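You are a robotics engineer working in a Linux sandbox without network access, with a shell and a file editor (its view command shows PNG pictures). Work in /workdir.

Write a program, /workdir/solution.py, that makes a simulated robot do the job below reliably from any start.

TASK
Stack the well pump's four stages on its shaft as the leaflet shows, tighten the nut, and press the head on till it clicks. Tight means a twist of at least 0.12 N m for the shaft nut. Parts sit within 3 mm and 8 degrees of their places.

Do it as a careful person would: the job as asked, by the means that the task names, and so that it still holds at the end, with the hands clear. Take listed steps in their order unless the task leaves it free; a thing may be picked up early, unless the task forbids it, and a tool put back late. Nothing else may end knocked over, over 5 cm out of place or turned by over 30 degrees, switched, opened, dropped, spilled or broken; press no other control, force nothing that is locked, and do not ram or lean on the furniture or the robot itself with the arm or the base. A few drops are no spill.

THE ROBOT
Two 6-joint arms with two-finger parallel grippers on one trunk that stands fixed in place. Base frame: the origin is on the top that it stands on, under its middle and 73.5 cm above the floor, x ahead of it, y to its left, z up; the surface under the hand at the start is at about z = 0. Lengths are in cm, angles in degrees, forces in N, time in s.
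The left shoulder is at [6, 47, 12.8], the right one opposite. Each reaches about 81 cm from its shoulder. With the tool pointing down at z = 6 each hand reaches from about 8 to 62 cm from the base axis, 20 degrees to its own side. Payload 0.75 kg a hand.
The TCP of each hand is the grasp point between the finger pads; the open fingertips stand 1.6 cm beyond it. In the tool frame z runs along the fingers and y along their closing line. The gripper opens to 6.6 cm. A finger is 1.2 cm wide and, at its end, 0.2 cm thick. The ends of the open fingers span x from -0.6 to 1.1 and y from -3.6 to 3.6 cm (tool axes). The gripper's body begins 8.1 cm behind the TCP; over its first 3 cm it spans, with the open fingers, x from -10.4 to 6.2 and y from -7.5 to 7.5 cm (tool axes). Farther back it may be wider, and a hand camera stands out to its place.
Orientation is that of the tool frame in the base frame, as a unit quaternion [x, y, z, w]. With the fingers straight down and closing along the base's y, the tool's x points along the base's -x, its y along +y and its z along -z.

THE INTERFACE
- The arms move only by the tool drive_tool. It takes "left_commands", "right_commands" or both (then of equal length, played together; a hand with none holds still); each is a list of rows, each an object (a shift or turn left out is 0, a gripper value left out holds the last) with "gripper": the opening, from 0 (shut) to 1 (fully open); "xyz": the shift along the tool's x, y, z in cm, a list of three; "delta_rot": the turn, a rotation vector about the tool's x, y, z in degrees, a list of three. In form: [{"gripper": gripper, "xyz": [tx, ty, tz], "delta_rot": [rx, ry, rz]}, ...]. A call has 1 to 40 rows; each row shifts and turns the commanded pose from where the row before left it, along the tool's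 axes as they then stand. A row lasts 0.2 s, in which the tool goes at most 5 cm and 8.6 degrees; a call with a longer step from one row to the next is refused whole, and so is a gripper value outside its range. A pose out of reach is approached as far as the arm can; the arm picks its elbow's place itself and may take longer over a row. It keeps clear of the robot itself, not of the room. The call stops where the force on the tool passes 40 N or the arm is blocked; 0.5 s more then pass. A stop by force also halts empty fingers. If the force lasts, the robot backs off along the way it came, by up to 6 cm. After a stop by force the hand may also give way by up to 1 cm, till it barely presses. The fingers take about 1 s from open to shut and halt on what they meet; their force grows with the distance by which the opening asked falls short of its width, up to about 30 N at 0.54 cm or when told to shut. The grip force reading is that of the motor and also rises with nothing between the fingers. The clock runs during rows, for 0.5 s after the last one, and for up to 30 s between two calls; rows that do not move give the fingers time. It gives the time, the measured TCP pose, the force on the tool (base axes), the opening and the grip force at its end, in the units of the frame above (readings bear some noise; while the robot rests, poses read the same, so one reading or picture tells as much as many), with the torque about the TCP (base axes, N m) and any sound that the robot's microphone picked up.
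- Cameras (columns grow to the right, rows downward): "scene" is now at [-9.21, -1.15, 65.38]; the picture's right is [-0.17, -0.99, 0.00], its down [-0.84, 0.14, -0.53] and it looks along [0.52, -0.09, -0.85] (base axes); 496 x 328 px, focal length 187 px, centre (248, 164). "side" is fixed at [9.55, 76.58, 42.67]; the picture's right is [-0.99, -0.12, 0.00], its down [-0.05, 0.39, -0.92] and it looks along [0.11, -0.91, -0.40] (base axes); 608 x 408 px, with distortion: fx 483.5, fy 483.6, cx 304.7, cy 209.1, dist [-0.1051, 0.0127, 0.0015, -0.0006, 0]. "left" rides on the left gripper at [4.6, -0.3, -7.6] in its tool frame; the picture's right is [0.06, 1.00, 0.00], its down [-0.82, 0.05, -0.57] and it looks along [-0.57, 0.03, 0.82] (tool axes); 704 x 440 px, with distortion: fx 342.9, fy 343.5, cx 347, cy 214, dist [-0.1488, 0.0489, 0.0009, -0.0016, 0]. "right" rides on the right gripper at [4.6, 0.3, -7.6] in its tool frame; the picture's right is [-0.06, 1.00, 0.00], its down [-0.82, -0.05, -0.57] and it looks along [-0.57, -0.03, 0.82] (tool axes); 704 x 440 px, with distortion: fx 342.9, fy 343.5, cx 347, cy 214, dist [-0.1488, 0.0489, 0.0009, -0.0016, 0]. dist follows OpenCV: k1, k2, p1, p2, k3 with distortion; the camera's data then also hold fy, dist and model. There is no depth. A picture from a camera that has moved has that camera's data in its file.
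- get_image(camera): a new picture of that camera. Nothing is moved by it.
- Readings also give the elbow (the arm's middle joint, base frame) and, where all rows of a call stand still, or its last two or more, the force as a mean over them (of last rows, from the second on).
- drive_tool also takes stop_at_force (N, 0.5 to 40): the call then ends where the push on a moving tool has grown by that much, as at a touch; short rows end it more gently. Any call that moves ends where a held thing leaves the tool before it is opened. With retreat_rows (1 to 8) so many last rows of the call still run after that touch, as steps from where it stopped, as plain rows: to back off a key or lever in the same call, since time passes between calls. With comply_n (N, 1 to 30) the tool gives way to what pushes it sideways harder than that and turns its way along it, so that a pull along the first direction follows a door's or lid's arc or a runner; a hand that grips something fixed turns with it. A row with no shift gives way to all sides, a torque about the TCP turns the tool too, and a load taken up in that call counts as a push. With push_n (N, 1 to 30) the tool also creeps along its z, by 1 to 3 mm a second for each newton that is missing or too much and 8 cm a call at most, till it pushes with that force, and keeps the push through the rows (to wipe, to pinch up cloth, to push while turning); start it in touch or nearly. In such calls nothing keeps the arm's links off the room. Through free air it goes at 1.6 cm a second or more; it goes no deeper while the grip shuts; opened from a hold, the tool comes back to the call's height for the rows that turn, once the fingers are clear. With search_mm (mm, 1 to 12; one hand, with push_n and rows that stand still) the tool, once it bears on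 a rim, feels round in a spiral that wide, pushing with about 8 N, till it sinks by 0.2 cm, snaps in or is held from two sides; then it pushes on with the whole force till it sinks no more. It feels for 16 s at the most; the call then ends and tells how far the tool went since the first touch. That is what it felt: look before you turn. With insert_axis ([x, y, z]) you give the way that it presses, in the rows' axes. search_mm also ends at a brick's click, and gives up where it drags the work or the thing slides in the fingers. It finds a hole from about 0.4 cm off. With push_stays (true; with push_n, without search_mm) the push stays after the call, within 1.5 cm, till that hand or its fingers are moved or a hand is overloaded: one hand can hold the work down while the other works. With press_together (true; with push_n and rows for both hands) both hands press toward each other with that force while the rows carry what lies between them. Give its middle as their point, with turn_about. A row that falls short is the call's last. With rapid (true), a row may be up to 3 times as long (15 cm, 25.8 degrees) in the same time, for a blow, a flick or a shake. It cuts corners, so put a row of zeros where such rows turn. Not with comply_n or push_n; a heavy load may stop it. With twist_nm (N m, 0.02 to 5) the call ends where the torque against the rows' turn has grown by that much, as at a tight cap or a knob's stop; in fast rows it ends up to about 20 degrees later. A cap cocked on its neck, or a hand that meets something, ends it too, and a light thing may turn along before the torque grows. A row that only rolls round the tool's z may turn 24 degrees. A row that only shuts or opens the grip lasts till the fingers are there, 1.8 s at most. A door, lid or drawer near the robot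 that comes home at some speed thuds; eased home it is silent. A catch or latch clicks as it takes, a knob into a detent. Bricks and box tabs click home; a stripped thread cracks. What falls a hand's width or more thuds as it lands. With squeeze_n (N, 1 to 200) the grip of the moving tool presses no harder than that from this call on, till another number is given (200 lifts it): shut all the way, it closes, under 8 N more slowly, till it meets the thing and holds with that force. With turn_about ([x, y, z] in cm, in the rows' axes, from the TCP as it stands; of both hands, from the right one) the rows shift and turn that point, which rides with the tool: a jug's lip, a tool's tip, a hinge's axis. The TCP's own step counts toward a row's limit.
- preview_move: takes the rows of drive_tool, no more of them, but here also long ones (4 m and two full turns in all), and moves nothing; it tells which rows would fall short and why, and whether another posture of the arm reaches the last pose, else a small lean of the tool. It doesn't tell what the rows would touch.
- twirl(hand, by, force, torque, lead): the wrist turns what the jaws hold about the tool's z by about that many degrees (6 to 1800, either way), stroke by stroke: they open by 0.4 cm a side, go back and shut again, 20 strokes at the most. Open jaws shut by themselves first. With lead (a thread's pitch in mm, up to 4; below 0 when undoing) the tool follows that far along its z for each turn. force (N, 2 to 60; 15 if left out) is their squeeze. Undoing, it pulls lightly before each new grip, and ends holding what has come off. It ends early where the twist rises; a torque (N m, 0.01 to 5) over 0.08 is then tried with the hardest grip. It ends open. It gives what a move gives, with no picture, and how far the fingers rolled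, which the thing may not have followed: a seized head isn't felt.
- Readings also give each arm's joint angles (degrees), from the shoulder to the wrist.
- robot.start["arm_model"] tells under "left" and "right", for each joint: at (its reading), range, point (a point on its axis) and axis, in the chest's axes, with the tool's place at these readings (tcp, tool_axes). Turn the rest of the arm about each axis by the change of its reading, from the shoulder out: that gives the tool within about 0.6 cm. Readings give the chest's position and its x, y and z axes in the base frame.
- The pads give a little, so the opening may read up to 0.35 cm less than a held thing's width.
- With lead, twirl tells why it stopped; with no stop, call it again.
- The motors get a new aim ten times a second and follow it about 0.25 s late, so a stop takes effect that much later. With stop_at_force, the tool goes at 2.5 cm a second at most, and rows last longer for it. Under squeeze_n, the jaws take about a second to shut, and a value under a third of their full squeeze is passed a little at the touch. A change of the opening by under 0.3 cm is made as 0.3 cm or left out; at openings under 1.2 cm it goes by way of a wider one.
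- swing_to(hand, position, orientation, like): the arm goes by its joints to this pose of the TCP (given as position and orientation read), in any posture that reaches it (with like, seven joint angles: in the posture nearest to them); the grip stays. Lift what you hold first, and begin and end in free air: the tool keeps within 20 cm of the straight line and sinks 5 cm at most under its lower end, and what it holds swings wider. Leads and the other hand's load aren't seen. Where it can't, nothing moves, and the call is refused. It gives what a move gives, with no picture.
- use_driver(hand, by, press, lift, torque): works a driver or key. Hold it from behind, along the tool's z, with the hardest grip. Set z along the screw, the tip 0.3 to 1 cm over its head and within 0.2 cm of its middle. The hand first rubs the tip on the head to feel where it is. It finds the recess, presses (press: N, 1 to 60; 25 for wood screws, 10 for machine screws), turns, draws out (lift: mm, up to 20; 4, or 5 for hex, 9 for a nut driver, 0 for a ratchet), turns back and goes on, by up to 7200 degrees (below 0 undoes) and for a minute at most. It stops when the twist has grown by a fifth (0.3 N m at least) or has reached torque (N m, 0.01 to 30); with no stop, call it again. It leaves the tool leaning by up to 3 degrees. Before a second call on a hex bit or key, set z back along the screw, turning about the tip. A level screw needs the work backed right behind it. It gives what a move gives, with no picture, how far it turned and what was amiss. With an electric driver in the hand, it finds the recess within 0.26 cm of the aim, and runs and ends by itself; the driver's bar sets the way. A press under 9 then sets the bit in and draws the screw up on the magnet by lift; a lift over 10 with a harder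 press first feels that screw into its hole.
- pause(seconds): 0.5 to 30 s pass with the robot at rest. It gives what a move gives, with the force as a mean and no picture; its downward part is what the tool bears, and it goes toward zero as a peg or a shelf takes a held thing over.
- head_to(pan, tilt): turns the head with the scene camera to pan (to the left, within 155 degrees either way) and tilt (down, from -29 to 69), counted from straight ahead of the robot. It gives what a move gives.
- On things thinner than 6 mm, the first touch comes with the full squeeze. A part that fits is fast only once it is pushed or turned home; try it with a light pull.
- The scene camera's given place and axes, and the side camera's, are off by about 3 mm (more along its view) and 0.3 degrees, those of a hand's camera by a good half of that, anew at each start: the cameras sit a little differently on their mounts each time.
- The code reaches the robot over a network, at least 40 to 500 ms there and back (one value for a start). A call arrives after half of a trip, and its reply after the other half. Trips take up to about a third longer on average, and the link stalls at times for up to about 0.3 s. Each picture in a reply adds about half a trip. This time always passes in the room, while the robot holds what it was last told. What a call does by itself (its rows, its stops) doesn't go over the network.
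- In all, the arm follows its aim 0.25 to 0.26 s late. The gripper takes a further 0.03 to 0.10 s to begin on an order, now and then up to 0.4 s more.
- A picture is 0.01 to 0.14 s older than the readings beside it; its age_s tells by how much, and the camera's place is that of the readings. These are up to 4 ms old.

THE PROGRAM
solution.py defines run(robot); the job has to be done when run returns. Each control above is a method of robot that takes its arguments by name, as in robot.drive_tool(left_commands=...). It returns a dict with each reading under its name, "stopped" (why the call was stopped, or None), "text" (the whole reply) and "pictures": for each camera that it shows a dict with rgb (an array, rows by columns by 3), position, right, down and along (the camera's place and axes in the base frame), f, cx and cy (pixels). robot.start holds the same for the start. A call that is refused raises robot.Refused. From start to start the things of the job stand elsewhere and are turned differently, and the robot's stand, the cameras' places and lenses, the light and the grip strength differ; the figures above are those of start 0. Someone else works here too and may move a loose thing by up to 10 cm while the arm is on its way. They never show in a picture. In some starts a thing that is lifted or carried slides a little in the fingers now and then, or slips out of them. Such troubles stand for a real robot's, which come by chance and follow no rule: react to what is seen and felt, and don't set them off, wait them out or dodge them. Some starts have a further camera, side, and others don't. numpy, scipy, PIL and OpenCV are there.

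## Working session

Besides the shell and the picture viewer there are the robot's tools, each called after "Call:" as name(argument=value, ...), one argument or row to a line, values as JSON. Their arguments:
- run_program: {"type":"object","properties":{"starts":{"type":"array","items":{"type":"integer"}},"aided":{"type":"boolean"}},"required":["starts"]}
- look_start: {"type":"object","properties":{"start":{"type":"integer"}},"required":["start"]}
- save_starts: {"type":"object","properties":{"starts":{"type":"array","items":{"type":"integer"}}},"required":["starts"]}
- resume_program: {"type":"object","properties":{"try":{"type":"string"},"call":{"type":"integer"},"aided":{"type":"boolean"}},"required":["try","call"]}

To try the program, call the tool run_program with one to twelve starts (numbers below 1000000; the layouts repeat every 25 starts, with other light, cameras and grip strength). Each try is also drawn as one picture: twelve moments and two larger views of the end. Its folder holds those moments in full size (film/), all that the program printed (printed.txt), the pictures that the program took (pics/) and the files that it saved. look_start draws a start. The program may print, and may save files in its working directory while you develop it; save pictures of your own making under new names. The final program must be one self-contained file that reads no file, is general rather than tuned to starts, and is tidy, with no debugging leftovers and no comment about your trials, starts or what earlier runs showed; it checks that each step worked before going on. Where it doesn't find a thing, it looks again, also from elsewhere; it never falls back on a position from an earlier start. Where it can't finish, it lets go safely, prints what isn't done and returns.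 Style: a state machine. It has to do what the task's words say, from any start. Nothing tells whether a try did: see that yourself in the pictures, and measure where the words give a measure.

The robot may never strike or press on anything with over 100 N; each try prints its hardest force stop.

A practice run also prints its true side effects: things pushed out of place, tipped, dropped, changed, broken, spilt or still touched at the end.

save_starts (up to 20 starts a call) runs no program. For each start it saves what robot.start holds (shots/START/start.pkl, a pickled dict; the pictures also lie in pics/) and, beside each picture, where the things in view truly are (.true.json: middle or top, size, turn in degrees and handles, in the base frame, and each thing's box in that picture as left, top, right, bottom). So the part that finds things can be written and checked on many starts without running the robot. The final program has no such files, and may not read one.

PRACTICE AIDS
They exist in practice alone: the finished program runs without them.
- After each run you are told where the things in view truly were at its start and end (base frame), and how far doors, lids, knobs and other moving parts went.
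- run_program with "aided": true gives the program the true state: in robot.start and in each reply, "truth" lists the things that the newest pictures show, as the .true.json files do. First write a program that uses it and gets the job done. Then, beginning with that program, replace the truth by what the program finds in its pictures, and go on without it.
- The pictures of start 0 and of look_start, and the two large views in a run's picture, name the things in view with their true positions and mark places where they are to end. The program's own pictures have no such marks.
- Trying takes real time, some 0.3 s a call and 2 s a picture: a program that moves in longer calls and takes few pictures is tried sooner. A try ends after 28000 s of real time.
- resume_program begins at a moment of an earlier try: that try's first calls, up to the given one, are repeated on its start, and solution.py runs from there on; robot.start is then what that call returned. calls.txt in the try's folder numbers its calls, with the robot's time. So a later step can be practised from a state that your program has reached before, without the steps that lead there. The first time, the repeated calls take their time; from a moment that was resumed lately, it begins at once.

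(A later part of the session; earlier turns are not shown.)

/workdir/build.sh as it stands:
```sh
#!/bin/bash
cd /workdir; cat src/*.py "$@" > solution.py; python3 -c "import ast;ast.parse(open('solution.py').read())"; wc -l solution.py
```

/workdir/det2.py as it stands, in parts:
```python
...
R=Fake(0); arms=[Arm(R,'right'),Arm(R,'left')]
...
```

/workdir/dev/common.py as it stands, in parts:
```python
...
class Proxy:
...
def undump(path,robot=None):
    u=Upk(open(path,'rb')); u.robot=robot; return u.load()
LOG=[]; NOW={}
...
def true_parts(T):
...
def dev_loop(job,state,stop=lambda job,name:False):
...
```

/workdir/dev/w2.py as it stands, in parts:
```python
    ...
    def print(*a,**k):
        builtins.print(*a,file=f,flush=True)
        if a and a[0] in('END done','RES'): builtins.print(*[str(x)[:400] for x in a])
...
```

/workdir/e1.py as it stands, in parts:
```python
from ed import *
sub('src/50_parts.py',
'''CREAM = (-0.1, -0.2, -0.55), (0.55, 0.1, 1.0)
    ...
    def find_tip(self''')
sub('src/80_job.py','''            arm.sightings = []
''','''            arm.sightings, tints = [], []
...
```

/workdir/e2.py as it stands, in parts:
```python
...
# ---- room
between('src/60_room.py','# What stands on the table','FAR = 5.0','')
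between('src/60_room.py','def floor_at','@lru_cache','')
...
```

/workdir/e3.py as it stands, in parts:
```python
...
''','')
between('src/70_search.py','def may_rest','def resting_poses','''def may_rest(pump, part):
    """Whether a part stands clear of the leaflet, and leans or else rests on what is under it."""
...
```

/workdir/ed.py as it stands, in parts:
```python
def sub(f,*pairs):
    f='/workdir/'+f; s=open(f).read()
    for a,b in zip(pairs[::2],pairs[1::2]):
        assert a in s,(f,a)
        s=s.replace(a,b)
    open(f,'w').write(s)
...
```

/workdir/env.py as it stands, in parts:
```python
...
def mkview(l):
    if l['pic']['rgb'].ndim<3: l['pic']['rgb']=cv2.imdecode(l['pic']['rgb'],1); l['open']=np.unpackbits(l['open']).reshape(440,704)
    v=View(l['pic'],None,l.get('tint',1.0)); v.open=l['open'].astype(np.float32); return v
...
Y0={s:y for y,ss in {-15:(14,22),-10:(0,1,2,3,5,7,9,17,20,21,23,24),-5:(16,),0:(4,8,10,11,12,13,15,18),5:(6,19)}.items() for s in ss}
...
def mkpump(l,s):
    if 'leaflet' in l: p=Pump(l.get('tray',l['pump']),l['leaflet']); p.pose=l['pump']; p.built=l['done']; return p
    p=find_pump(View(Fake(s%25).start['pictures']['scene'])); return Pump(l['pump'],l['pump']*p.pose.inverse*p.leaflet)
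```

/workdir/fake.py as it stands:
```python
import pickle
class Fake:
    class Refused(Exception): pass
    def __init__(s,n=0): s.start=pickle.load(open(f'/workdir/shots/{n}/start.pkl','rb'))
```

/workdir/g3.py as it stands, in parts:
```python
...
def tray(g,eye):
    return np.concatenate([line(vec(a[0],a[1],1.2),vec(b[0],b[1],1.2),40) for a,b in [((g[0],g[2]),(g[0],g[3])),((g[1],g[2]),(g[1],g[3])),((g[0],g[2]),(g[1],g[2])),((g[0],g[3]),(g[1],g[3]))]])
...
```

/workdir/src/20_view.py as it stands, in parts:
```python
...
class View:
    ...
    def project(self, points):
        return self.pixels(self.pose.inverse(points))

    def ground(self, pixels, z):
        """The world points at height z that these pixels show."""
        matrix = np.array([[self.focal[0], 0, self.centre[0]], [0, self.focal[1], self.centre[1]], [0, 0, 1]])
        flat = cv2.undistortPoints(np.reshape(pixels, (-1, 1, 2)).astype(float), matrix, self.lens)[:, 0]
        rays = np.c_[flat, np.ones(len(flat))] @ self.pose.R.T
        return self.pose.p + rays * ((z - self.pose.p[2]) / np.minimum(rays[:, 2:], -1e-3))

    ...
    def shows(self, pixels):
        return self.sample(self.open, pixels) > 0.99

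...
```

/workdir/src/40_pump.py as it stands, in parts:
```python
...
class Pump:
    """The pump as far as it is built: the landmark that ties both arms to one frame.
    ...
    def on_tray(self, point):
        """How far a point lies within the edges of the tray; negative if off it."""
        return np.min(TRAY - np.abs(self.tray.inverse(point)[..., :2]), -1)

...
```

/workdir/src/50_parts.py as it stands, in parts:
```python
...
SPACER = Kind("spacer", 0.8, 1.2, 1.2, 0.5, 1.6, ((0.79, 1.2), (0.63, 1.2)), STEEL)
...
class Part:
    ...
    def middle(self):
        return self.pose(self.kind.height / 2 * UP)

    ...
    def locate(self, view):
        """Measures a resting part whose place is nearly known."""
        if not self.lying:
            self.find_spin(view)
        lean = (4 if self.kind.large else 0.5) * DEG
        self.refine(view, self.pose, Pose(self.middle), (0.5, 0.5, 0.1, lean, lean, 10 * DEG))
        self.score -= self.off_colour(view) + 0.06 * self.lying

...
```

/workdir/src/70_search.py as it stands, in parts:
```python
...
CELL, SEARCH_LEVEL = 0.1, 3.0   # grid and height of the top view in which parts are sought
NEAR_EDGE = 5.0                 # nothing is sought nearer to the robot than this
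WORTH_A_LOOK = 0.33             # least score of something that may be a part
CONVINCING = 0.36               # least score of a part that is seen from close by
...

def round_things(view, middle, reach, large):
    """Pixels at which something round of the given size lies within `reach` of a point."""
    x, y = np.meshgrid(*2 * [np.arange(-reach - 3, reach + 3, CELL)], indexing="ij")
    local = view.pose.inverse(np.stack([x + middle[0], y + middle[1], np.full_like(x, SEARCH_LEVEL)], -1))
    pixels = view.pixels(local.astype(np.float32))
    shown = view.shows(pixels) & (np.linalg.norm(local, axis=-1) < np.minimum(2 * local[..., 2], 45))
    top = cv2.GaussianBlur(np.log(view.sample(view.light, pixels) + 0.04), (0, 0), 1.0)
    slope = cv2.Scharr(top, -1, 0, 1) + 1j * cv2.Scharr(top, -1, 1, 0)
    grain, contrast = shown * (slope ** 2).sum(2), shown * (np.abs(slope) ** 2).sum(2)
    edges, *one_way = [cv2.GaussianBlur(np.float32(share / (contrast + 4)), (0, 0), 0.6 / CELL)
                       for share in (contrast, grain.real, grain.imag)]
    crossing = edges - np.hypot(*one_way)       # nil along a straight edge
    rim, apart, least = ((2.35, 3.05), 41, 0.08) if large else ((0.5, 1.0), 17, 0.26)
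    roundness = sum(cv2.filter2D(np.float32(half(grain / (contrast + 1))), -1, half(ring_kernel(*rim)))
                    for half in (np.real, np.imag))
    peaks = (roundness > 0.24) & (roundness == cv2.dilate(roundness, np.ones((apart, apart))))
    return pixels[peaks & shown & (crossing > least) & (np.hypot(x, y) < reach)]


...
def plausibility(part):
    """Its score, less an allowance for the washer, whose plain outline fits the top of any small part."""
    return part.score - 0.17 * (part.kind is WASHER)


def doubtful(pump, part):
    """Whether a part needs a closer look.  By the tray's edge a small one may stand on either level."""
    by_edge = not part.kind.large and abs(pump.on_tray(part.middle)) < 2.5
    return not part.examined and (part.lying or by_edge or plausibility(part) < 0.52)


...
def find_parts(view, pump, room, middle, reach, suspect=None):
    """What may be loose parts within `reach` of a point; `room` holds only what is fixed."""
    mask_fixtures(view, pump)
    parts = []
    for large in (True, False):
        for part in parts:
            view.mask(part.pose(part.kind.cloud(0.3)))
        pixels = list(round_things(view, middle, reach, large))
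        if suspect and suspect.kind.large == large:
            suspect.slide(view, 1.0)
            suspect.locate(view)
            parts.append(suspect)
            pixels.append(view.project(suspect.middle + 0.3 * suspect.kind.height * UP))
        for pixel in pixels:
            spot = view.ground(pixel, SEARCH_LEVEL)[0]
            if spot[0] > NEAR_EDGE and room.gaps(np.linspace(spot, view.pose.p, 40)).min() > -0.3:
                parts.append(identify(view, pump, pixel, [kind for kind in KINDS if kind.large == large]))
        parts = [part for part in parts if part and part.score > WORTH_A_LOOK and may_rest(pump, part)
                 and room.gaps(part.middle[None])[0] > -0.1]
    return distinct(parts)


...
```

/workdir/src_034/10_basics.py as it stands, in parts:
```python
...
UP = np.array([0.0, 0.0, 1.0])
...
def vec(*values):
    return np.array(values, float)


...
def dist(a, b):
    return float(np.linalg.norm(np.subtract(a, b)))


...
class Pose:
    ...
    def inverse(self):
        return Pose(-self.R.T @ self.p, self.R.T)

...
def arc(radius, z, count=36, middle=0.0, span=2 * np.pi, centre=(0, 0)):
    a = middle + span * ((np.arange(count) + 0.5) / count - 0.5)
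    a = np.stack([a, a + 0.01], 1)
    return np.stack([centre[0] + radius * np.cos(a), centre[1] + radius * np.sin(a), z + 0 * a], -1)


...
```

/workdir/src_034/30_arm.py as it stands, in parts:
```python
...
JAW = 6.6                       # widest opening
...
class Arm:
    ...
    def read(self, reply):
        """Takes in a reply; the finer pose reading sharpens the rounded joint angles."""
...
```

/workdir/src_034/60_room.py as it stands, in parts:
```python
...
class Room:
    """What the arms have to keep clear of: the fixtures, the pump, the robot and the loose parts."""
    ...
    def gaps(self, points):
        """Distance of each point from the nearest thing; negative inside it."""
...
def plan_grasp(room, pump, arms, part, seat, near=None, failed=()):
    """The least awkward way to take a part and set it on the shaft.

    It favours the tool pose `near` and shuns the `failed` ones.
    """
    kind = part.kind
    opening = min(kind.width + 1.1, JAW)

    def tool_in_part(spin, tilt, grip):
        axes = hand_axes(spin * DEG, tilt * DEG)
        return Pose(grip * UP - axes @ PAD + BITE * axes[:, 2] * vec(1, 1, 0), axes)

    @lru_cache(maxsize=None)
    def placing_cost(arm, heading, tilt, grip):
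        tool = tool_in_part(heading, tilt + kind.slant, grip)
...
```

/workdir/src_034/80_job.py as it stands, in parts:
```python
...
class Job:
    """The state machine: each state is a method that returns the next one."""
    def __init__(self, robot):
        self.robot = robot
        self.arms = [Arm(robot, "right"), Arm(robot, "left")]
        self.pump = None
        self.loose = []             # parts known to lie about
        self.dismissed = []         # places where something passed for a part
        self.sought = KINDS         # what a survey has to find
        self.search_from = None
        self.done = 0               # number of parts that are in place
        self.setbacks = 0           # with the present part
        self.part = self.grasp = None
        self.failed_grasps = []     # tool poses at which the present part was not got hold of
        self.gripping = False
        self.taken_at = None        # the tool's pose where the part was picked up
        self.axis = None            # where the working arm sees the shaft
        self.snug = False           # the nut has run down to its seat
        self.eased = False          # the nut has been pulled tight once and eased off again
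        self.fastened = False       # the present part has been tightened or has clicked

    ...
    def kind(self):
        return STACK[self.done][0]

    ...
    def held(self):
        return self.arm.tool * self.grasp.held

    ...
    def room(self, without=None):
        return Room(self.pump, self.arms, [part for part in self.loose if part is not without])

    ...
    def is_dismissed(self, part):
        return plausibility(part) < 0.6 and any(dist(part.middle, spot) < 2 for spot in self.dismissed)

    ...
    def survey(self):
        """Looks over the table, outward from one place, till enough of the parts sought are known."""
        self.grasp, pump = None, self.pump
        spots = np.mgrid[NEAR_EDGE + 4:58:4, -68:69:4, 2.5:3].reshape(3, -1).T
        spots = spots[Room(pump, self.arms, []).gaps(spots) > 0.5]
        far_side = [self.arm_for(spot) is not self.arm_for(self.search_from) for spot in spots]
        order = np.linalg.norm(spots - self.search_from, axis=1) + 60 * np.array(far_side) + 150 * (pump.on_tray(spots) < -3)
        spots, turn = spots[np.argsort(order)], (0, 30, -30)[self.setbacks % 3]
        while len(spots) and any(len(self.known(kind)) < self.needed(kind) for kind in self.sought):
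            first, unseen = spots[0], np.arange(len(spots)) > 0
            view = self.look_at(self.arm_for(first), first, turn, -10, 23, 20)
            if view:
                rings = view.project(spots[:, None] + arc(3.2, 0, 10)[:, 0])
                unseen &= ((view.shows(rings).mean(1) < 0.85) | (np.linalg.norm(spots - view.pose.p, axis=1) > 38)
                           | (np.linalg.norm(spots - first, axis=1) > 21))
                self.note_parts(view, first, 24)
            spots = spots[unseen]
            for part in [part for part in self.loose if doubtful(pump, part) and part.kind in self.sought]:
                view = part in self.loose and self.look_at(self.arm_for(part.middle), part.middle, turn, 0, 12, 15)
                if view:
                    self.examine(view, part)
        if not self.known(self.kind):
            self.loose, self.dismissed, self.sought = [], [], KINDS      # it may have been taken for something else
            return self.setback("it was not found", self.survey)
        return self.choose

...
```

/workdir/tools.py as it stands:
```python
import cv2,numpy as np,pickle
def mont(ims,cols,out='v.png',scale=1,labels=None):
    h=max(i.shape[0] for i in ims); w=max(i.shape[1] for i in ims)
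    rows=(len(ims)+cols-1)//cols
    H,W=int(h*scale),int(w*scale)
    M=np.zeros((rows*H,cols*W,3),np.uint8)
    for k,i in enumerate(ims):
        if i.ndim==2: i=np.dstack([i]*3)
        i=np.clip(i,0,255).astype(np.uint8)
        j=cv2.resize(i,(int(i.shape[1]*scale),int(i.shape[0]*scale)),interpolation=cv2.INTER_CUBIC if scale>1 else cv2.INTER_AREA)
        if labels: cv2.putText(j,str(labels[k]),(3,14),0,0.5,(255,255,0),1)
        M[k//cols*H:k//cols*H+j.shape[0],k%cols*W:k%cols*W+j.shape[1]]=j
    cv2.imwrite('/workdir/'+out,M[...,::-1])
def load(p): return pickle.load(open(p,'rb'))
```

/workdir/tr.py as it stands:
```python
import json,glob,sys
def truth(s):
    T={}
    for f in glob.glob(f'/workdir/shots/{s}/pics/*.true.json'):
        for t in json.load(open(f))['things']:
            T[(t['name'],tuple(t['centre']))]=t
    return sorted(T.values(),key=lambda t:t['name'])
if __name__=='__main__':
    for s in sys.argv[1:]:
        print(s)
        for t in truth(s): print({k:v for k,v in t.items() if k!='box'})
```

```bash
cd /workdir; cat > q48.py <<'E'
exec(open('/workdir/env.py').read())
import multiprocessing as mp, re
Pump.follow=_follow
def work(d):
    s=int(re.search(r'start(\d+)',d).group(1)); L=undump(d); R=[]
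    T=true_parts(truth(s%25)); n=0
    for l in L:
        if l['state']!='survey' or l['done']>0: continue
        n+=1
        if n>12: break
        v=mkview(l); pump=mkpump(l,s); room=Room(pump,arms,[]); off=pump.tray*Pose(-vec(35.2,Y0[s%25],0))
        P=[Part(p.kind,off*p.pose) for p in T]
        mid=v.ground(vec(352,130),2.5)[0]; close=dist(mid,v.pose.p)<23; t0=time.process_time()
        F=find_parts(v,pump,room,mid,8 if close else 24); t=time.process_time()-t0
        vis=[p for p in P if dist(p.middle[:2],mid[:2])<(5 if close else 21) and dist(v.pose.p,p.middle)<38 and v.shows(v.project(p.middle+arc(1.2,0,12)[:,0]+0*UP)).mean()>=0 and mkview(l).shows(v.project(p.middle+arc(p.kind.radius+.3,0,12)[:,0])).mean()>0.85 and room.gaps(np.linspace(p.middle+UP*p.kind.height*.6,v.pose.p,40)).min()>0]
        nm=lambda p:p.kind.name[:3]+'L'*int(p.lying)
        for f in F:
            m=[p for p in P if dist(p.middle[:2],f.middle[:2])<1.8]
            R.append((close,nm(m[0]) if m else '-',nm(f),f.score,doubtful(pump,f),s,l['n'],t,dist(m[0].middle,f.middle) if m else 0))
        R+=[(close,nm(p),'MISS',0,0,s,l['n'],t,0) for p in vis if not any(dist(p.middle[:2],f.middle[:2])<1.8 for f in F)]
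    return R
with mp.Pool(2) as P: R=sum(P.map(work,sorted(glob.glob('runs/034_*/log.pkl')+glob.glob('runs/030_*/log.pkl')),1),[])
G=collections.defaultdict(list)
for r in R: G[r[:3]].append(r)
for k in sorted(G):
    a=G[k]; print('RES','near' if k[0] else 'far ',k[1],'->',k[2],'n',len(a),'sure',sum(not r[4] for r in a),np.percentile([r[3] for r in a],[0,10,50,100]).round(2),'err %.2f'%max(r[8] for r in a) if k[1]==k[2] else [r[5:7] for r in a[:5]])
print('RES cpu',np.percentile([r[7] for r in R],[50,100]))
E
export OMP_NUM_THREADS=1; time SRC=src_034 python3 q48.py 2>&1 | grep -E "RES|Error" > d1.txt; time python3 q48.py 2>&1 | grep -E "RES|Error" > d2.txt; cat d1.txt; echo; cat d2.txt
```

```text
RES far  - -> dif n 8 sure 0 [0.33 0.34 0.35 0.4 ] [(307, 55), (320, 49), (401, 53), (406, 51), (409, 43)]
RES far  - -> hea n 1 sure 0 [0.33 0.33 0.33 0.33] [(324, 43)]
RES far  - -> spa n 1 sure 0 [0.41 0.41 0.41 0.41] [(310, 41)]
RES far  - -> spaL n 4 sure 0 [0.39 0.42 0.5  0.58] [(310, 51), (405, 45), (419, 43), (421, 39)]
RES far  bus -> bus n 18 sure 11 [0.69 0.73 0.8  0.9 ] err 0.20
RES far  bus -> spa n 5 sure 3 [0.64 0.64 0.7  0.77] [(300, 53), (310, 55), (318, 55), (413, 45), (421, 59)]
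RES far  busL -> busL n 2 sure 0 [0.57 0.58 0.6  0.63] err 0.14
RES far  dif -> MISS n 1 sure 1 [0. 0. 0. 0.] [(310, 41)]
RES far  dif -> dif n 37 sure 34 [0.33 0.6  0.73 0.78] err 1.67
RES far  dif -> spa n 2 sure 0 [0.48 0.48 0.49 0.5 ] [(306, 57), (310, 51)]
RES far  dif -> spaL n 1 sure 0 [0.36 0.36 0.36 0.36] [(419, 47)]
RES far  imp -> imp n 523 sure 523 [0.6  0.8  0.86 0.91] err 0.37
RES far  imp -> was n 1 sure 1 [0.7 0.7 0.7 0.7] [(417, 57)]
RES far  nut -> nut n 14 sure 9 [0.57 0.58 0.64 0.92] err 0.13
RES far  nut -> nutL n 1 sure 0 [0.37 0.37 0.37 0.37] [(306, 49)]
RES far  nutL -> nutL n 1 sure 0 [0.6 0.6 0.6 0.6] err 0.07
RES far  spa -> spa n 380 sure 256 [0.35 0.5  0.57 0.91] err 1.73
RES far  spa -> spaL n 5 sure 0 [0.5  0.51 0.52 0.53] [(303, 41), (306, 33), (307, 53), (314, 33), (320, 33)]
RES far  spaL -> spa n 4 sure 0 [0.34 0.35 0.38 0.41] [(323, 43), (402, 39), (409, 43), (414, 51)]
RES far  spaL -> spaL n 18 sure 0 [0.37 0.38 0.41 0.47] err 0.30
RES far  spi -> spaL n 1 sure 0 [0.41 0.41 0.41 0.41] [(406, 51)]
RES far  spi -> spi n 18 sure 18 [0.56 0.57 0.59 0.67] err 0.26
RES far  was -> was n 91 sure 91 [0.76 0.8  0.88 0.92] err 0.32
RES near - -> spa n 1 sure 0 [0.43 0.43 0.43 0.43] [(314, 36)]
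RES near - -> spaL n 1 sure 0 [0.46 0.46 0.46 0.46] [(307, 58)]
RES near bus -> bus n 4 sure 0 [0.55 0.58 0.66 0.74] err 0.29
RES near dif -> dif n 11 sure 8 [0.43 0.5  0.56 0.64] err 0.15
RES near imp -> imp n 5 sure 5 [0.84 0.84 0.87 0.89] err 0.33
RES near nut -> nut n 3 sure 0 [0.82 0.83 0.89 0.9 ] err 0.08
RES near nutL -> nutL n 1 sure 0 [0.57 0.57 0.57 0.57] err 0.18
RES near spa -> spa n 58 sure 21 [0.35 0.45 0.57 0.81] err 1.44
RES near spa -> spaL n 1 sure 0 [0.41 0.41 0.41 0.41] [(316, 36)]
RES near spaL -> MISS n 2 sure 2 [0. 0. 0. 0.] [(402, 36), (409, 40)]
RES near spaL -> spaL n 7 sure 0 [0.41 0.43 0.49 0.57] err 0.32
RES near spi -> spa n 1 sure 0 [0.39 0.39 0.39 0.39] [(307, 38)]
RES near spi -> spaL n 1 sure 0 [0.4 0.4 0.4 0.4] [(303, 38)]
RES near spi -> spi n 3 sure 3 [0.63 0.66 0.75 0.76] err 0.22
RES cpu [1.38967269 3.64225949]

RES far  - -> dif n 7 sure 0 [0.33 0.34 0.35 0.39] [(307, 55), (320, 49), (401, 53), (406, 51), (414, 41)]
RES far  - -> hea n 1 sure 0 [0.33 0.33 0.33 0.33] [(324, 43)]
RES far  - -> spaL n 3 sure 0 [0.37 0.38 0.42 0.43] [(320, 33), (406, 51), (419, 43)]
RES far  bus -> bus n 18 sure 11 [0.69 0.73 0.8  0.9 ] err 0.20
RES far  bus -> spa n 5 sure 3 [0.64 0.64 0.7  0.77] [(300, 53), (310, 55), (318, 55), (413, 45), (421, 59)]
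RES far  busL -> busL n 2 sure 0 [0.61 0.62 0.62 0.64] err 0.12
RES far  dif -> dif n 38 sure 34 [0.33 0.52 0.72 0.78] err 1.67
RES far  dif -> spa n 2 sure 0 [0.48 0.48 0.49 0.5 ] [(306, 57), (310, 51)]
RES far  dif -> spaL n 1 sure 0 [0.37 0.37 0.37 0.37] [(419, 47)]
RES far  dif -> spi n 1 sure 0 [0.39 0.39 0.39 0.39] [(409, 43)]
RES far  imp -> imp n 523 sure 523 [0.6  0.8  0.86 0.91] err 0.37
RES far  imp -> spaL n 1 sure 0 [0.34 0.34 0.34 0.34] [(405, 45)]
RES far  imp -> was n 1 sure 1 [0.7 0.7 0.7 0.7] [(417, 57)]
RES far  nut -> nut n 14 sure 9 [0.57 0.58 0.64 0.92] err 0.13
RES far  nut -> nutL n 1 sure 0 [0.41 0.41 0.41 0.41] [(306, 49)]
RES far  nutL -> nutL n 1 sure 0 [0.6 0.6 0.6 0.6] err 0.07
RES far  spa -> spa n 352 sure 251 [0.38 0.51 0.57 0.91] err 1.73
RES far  spa -> spaL n 34 sure 0 [0.4  0.49 0.53 0.62] [(303, 33), (303, 33), (303, 41), (303, 53), (306, 33)]
RES far  spaL -> spaL n 23 sure 0 [0.38 0.42 0.49 0.55] err 0.25
RES far  spi -> spaL n 1 sure 0 [0.33 0.33 0.33 0.33] [(406, 39)]
RES far  spi -> spi n 18 sure 18 [0.56 0.57 0.59 0.67] err 0.26
RES far  was -> was n 91 sure 91 [0.76 0.8  0.88 0.92] err 0.32
RES near - -> spa n 1 sure 0 [0.43 0.43 0.43 0.43] [(314, 36)]
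RES near bus -> bus n 4 sure 0 [0.55 0.58 0.66 0.74] err 0.29
RES near dif -> dif n 11 sure 8 [0.43 0.5  0.56 0.64] err 0.15
RES near imp -> imp n 5 sure 5 [0.84 0.84 0.87 0.89] err 0.33
RES near nut -> nut n 3 sure 0 [0.82 0.83 0.89 0.9 ] err 0.08
RES near nutL -> nutL n 1 sure 0 [0.64 0.64 0.64 0.64] err 0.18
RES near spa -> spa n 58 sure 21 [0.35 0.45 0.57 0.81] err 0.36
RES near spa -> spaL n 1 sure 0 [0.46 0.46 0.46 0.46] [(316, 36)]
RES near spaL -> spaL n 9 sure 0 [0.44 0.48 0.55 0.67] err 0.30
RES near spi -> spa n 1 sure 0 [0.39 0.39 0.39 0.39] [(307, 38)]
RES near spi -> spi n 3 sure 3 [0.63 0.66 0.75 0.76] err 0.22
RES cpu [1.68004594 4.13521382]
real	3m18.466s
user	6m17.837s
sys	0m4.311s

real	3m49.333s
user	7m22.583s
sys	0m4.431s
```

```bash
cd /workdir; python3 - <<'E'
from ed import *
sub('src/50_parts.py','0.06 * self.lying','0.09 * self.lying')
sub('src/70_search.py','''NEAR_EDGE = 5.0                 # nothing is sought nearer to the robot than this
''','''NEAR_EDGE, ASTRAY = 5.0, 28.0   # nothing is sought nearer to the robot, or farther from the tray, than this
''','''def round_things(''','''def searched(pump, points):
    return (points[..., 0] > NEAR_EDGE) & (pump.on_tray(points) > -ASTRAY)


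def round_things(''','if spot[0] > NEAR_EDGE and room','if searched(pump, spot) and room')
sub('src/80_job.py','''spots = spots[Room(pump, self.arms, []).gaps(spots) > 0.5]''','''spots = spots[searched(pump, spots) & (Room(pump, self.arms, []).gaps(spots) > 0.5)]''',
'''        return plausibility(part) < 0.6 and any(dist(part.middle, spot) < 2 for spot in self.dismissed)''',
'''        return plausibility(part) < 0.6 and sum(dist(part.middle, spot) < 2 for spot in self.false_alarms) >= 2''',
'''self.dismissed = []         # places''','''self.false_alarms = []      # places''','self.dismissed','self.false_alarms')
sub('src/60_room.py','''min(kind.width + 1.1, JAW)''','''min(kind.width + (1.6 if part.lying else 1.1), JAW)''')
E
grep -n "dismissed" dev/*.py dry.py | head; export OMP_NUM_THREADS=1; python3 q44.py neg 2>&1 | grep -E "RES|Error"; cat dry.py; python3 dry.py 1 2 3 9 14 16 23 7
```

```text
RES lying False close True 11 missed 1 pcts [0.47 0.49 0.56 0.59] false near 1 err 0.19
RES     ('034_start401', 199, 'inspect') 17 0.00 ['spa(51.7,-0.1,1.9)0.37'] [53.2 -0.3  0.6]
RES lying False close False 74 missed 9 pcts [0.39 0.43 0.49 0.53] false near 6 err 0.09
RES lying True close True 31 missed 3 pcts [0.43 0.49 0.52 0.57] false near 3 err 0.19
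RES     ('024_start103', 353, 'inspect') 15 0.00 [] [54.3 13.3  0.8]
RES     ('024_start109', 346, 'inspect') 15 0.60 ['spaL(52.3,-7.1,1.9)0.36'] [53.9 -5.7  0.8]
RES     ('030_start314', 353, 'inspect') 15 0.00 ['spa(52.8,3.2,0.4)0.42'] [53.5  3.2  0.8]
RES     ('030_start323', 124, 'inspect') 19 0.51 ['spaL(52.0,-16.4,2.1)0.33'] [ 53.5 -14.8   0.8]
RES     ('034_start409', 198, 'inspect') 18 0.37 [] [53.7 -5.3  0.8]
RES     ('034_start409', 348, 'inspect') 14 0.00 [] [53.7 -5.3  0.8]
RES lying True close False 122 missed 16 pcts [0.39 0.44 0.49 0.52] false near 3 err 0.12
RES neg close True edge True 0 Counter() []
RES neg close True edge False 0 Counter() []
RES     []
RES neg close False edge True 0 Counter() []
RES neg close False edge False 27 Counter({'hea': 21, 'spaL': 3, 'busL': 2, 'nutL': 1}) [0.72 0.69 0.67 0.67 0.66 0.66 0.65 0.64]
RES     [('hea', 0.72, [7.6, -22.4, 3.1]), ('hea', 0.69, [7.2, -22.4, 3.0]), ('hea', 0.67, [7.3, -22.3, 3.0]), ('hea', 0.67, [7.4, -22.5, 3.1]), ('hea', 0.66, [7.5, -22.3, 3.0]), ('hea', 0.66, [-3.0, -25.8, 3.2]), ('hea', 0.65, [7.4, -22.4, 3.1]), ('hea', 0.64, [7.6, -22.5, 3.1])]
"""kinematic dry run: arms follow exactly; vision stubbed"""
exec(open('/workdir/env.py').read())
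class Dry(Fake):
    def __init__(s,n):
        Fake.__init__(s,n); s.t=0; s.n=0; s.last=s.start; s.strokes=0
def dry_drive(self,aims,jaws=None,**o):
    last=self.chain(self.aim)[2]; job=self.robot.job
    for a in aims:
        p=self.chain(a)[2]; d=p.offset_from(last); last=p
        assert np.linalg.norm(d[:3])<=5 and (np.linalg.norm(d[3:])<=8.6*DEG or NOW['state'] in('tighten','torque_up')),('long row',d)
    roll=np.abs(aims[-1]-self.aim)[:5].max()<1e-9 and len(aims)>3 and abs(aims[-1]-self.aim)[5]>0.5
    if roll: self.joints=self.joints+(aims[-1]-self.aim); self.target=self.joints
    else: self.joints=self.target.copy()
    self.aim=aims[-1].copy()
    self.robot.t+=0.5+0.2*len(aims); self.robot.n+=1
    if jaws is not None: self.opening=max(np.ravel(jaws)[-1],job.kind.width-0.2)
    if NOW['state']=='press': self.heard='snap'
    self.twist=0.3
    if NOW['state']=='lower' and job.held.p[2]<LANDING.get(job.kind,job.seat): self.joints=self.solve(job.tool_for(LANDING.get(job.kind,job.seat)),-1)
    if 'twist_nm' in o:
        self.robot.strokes+=1
        if self.robot.strokes>7: raise Stopped('torque')
    return self.reply
Arm.drive=dry_drive
Arm.rest=lambda self:None
def dry_look(self):
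    self.robot.pics+=1; v=View(self.robot.start['pictures'][self.side],self.camera_at(self.joints)); v.joints,v.opening=self.joints,self.opening; self.mask_fingers(v); return v
Arm.look=dry_look
def ok(self,*a): self.score=0.9
Part.locate=Part.locate_held=Part.refine=Part.slide=ok
Pump.find_tip=lambda self,*a:self.pose.p
def sight(self,arm,*a): arm.sightings.append(0); return True
Pump.plate_tint=lambda *a:np.ones(3)
Pump.sight=sight
def ff(self,v): self.finger_fit=1
Arm.find_fingers=ff
Pump.follow=lambda *a,**k:True
def find_parts(view,pump,room,middle,reach,suspect=None):
    if suspect: return [suspect]
    return [Part(p.kind,p.pose,0.7) for p in TRUE if dist(p.middle,view.pose.p)<42 and dist(p.middle[:2],middle[:2])<reach and view.shows(view.project(p.pose(p.kind.cloud()))).mean()>0.75]
def find_on_shaft(view,pump,kind,seat): return Part(kind,Pose(pump.at(17.7 if kind is NUT and not job.fastened else seat)))
import builtins
if __name__=='__main__':
  for s in map(int,sys.argv[1:]):
    TRUE=true_parts(truth(s))
    if s==2:
        for p in TRUE:
            if p.lying: m=p.middle; R=rot_y(np.pi/2)@rot_z(np.pi/2); p.pose=Pose(m-0.6*R[:,2],R); print(m)
    if 1:pass
    pass; y0=Y0[s%25]; R=Dry(s); R.pics=0; job=Job(R); R.job=NOW["job"]=job; t0=time.time()
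    if not any(p.kind is HEAD for p in TRUE): TRUE.append(Part(HEAD,Pose(vec(35.2+18,y0-28,0.6)) if s in(10,11) else Pose(vec(35.2+12,y0-38,1.2))))
    p=find_pump(View(R.start['pictures']['scene'])); P=Pose(vec(35.2,y0,0)); job.pump=Pump(P,P*p.pose.inverse*p.leaflet)
    Job.seek_pump=lambda self:self.calibrate
    state=job.clear_view; out=[]; _p=builtins.print; print=lambda *a,**k:None
    while state:
        if state.__name__=='choose' and not job.known(job.kind): out.append(job.kind.name[:3]+':none'); state=job.next_part; continue
        try:
            name=NOW['state']=state.__name__; n=R.pics; sb=job.setbacks; state=state()
            if name=='survey': out.append(f'survey{R.pics-n}({len(job.loose)}/{len(TRUE)})'+str([(p.kind.name,p.middle.round(1)) for p in TRUE if all(dist(p.middle,q.middle)>.1 for q in job.loose)]))
            if name=='pick': g=job.grasp; out.append(f"{job.kind.name[:1]}{g.arm.side[0]}{np.arctan2(-g.held.R[0,2],-g.held.R[2,2])/DEG:.0f}")
            if name=='tighten': out.append('T%s%.0f'%(job.arm.side[0],np.arccos(-job.arm.tool.axis[2])/DEG))
            if job.setbacks>sb: raise Trouble('setback')
        except Trouble as t:
            out.append(f'!!{name}:{job.kind.name}:{t}{job.part.middle.round(1)}'); state=job.next_part
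    print=_p; print(s,y0,' '.join(out),'sim %.0f calls %d pics %d cpu %.0f'%(R.t,R.n,R.pics,time.time()-t0),flush=True)
1 -10 survey25(17/17)[] ir36 sr32 dl36 ir32 sl36 dr28 ir16 sl36 dr16 ir32 sr32 dr16 bl36 sr16 wl22 nr16 Tr0 hr16 sim 784 calls 382 pics 92 cpu 44
[53.5 -3.3  0.8]
2 -10 survey26(17/17)[] ir36 sr32 dl40 ir32 sr10 dr22 ir16 sl36 dr16 ir32 sr-59 dr10 bl36 sr16 wl22 nr16 Tr0 hr16 sim 785 calls 383 pics 93 cpu 31
3 -10 survey25(17/17)[] ir36 sr32 dr32 ir32 sr16 dr28 ir16 sl36 dr16 ir32 sl-66 dr16 bl36 sr16 wl22 nr16 Tr0 hr16 sim 764 calls 380 pics 92 cpu 28
9 -10 survey25(17/17)[] ir36 sr32 dl40 ir32 sr28 dr28 ir16 sl36 dr16 ir32 sr-59 dr10 bl36 sr16 wl22 nr16 Tr0 hr16 sim 783 calls 382 pics 92 cpu 28
14 -15 survey25(17/17)[] ir36 sr32 dr36 ir32 sr16 dr22 ir16 sr48 dr16 ir16 sl-59 dr32 bl59 sr16 wl36 nr16 Tr0 hr16 sim 771 calls 378 pics 92 cpu 32
16 -5 survey24(17/17)[] ir36 sl36 dl36 ir32 sr16 dr22 il28 sl28 dr16 il28 sr28 dr16 bl28 sr16 wl16 nr16 Tr0 hr22 sim 778 calls 381 pics 91 cpu 27
23 -10 survey27(17/17)[] ir36 sr32 dr36 ir32 sr16 dr22 ir16 sl36 dr16 ir32 sr-66 dr16 bl36 sr16 wl22 nr59 Tr0 hr16 sim 769 calls 380 pics 94 cpu 27
7 -10 survey25(17/17)[] ir36 sr32 dl40 ir32 sr32 dr22 ir16 sr32 dr16 ir32 sl36 dr16 bl36 sr16 wl22 nr52 Tr0 hr16 sim 777 calls 380 pics 92 cpu 27
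```

```bash
cd /workdir; sed -n 80,200p dev/common.py; cat dev/f.py; cat dev/n5.py
```

```text
def short_name(p): return '%s%s(%.1f,%.1f,%.1f)%.2f'%(p.kind.name[:3],'L'*int(p.lying),*p.middle,p.score)
def examine(s,view,part):
    a=short_name(part); r=_examine(s,view,part); print('    examine',a,'->',*map(short_name,r),'' if view else 'NO VIEW'); return r
Job.examine=examine
def dev_loop(job,state,stop=lambda job,name:False):
    NOW['job']=job; t0=time.time(); short=[]; _sb=Job.setback
    def sb(s,why,then): short.append('%d%s/%s: %s'%(s.done,s.kind.name[:3],NOW['state'],str(why)[:70])); return _sb(s,why,then)
    Job.setback=sb
    try:
        while state:
            name=state.__name__; NOW['state']=name
            for a in job.arms: a.reply={k:v for k,v in a.reply.items() if k!='pictures'}
            if name in('choose','lower','hang_washer','tighten','torque_up','recover','survey','pick'): dump((job,name,job.robot.n),'ck_%04d_%s_%d.pkl'%(job.robot.n,name,job.done))
            if stop(job,name): break
            print('[%d] t=%.0f real=%.0f %s %d'%(job.robot.n,job.robot.last.get('t',0),time.time()-t0,name,job.done))
            state=job.advance(state); report(job,name,state)
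    except Exception: print(traceback.format_exc()[-900:])
    for l in LOG: l['pic']['rgb']=cv2.imencode('.png',l['pic']['rgb'])[1]; l['open']=np.packbits(l['open'])
    dump(LOG,'log.pkl'); print('END done',job.done,'real %.0f'%(time.time()-t0),short)
def resume(robot,path):
    px=Proxy(robot); job,name,n=undump(path,px); px.n=n; job.robot=px
    return job,getattr(job,name)
def run(robot):
    global print
    import builtins
    f=open('log.txt','w')
    def print(*a,**k):
        builtins.print(*a,file=f,flush=True)
        if a and a[0]=='END done': builtins.print(*[str(x)[:300] for x in a])
    job=Job(Proxy(robot)); dev_loop(job,job.clear_view)
def run(robot):
    global print
    import builtins
    f=open('log.txt','w')
    def print(*a,**k):
        builtins.print(*a,file=f,flush=True)
        if a and a[0]=='END done': builtins.print(*[str(x)[:300] for x in a])
    job=Job(Proxy(robot)); job.done=15; job.sought=[NUT]
    def stop(j,n):
        if n in('torque_up','next_part','tighten'): print('   TRUTH',near_truth(j,j.part.middle))
        return n=='next_part'
    dev_loop(job,job.clear_view,stop)
```

```bash
cd /workdir; cat > dev/g.py <<'E'
def run(robot):
    global print
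    import builtins
    f=open('log.txt','w')
    def print(*a,**k):
        builtins.print(*a,file=f,flush=True)
        if a and a[0]=='END done': builtins.print(*[str(x)[:600] for x in a],'HELD',held)
    job=Job(Proxy(robot)); job.done=1; job.sought=[SPACER]; held=[]
    _known=Job.known
    Job.known=lambda s,k:[p for p in _known(s,k) if s.pump.tray.inverse(p.middle)[0]>16.5]
    Job.needed=lambda s,k:1
    def lower(s):
        held.append(round(float(s.part.score),2))
        return s.put_back if len(held)<3 else None
    Job.lower=lower
    dev_loop(job,job.clear_view,lambda j,n:j.setbacks>3 or len(LOG)>70)
E
./build.sh dev/common.py dev/g.py
```

```text
2090 solution.py
```

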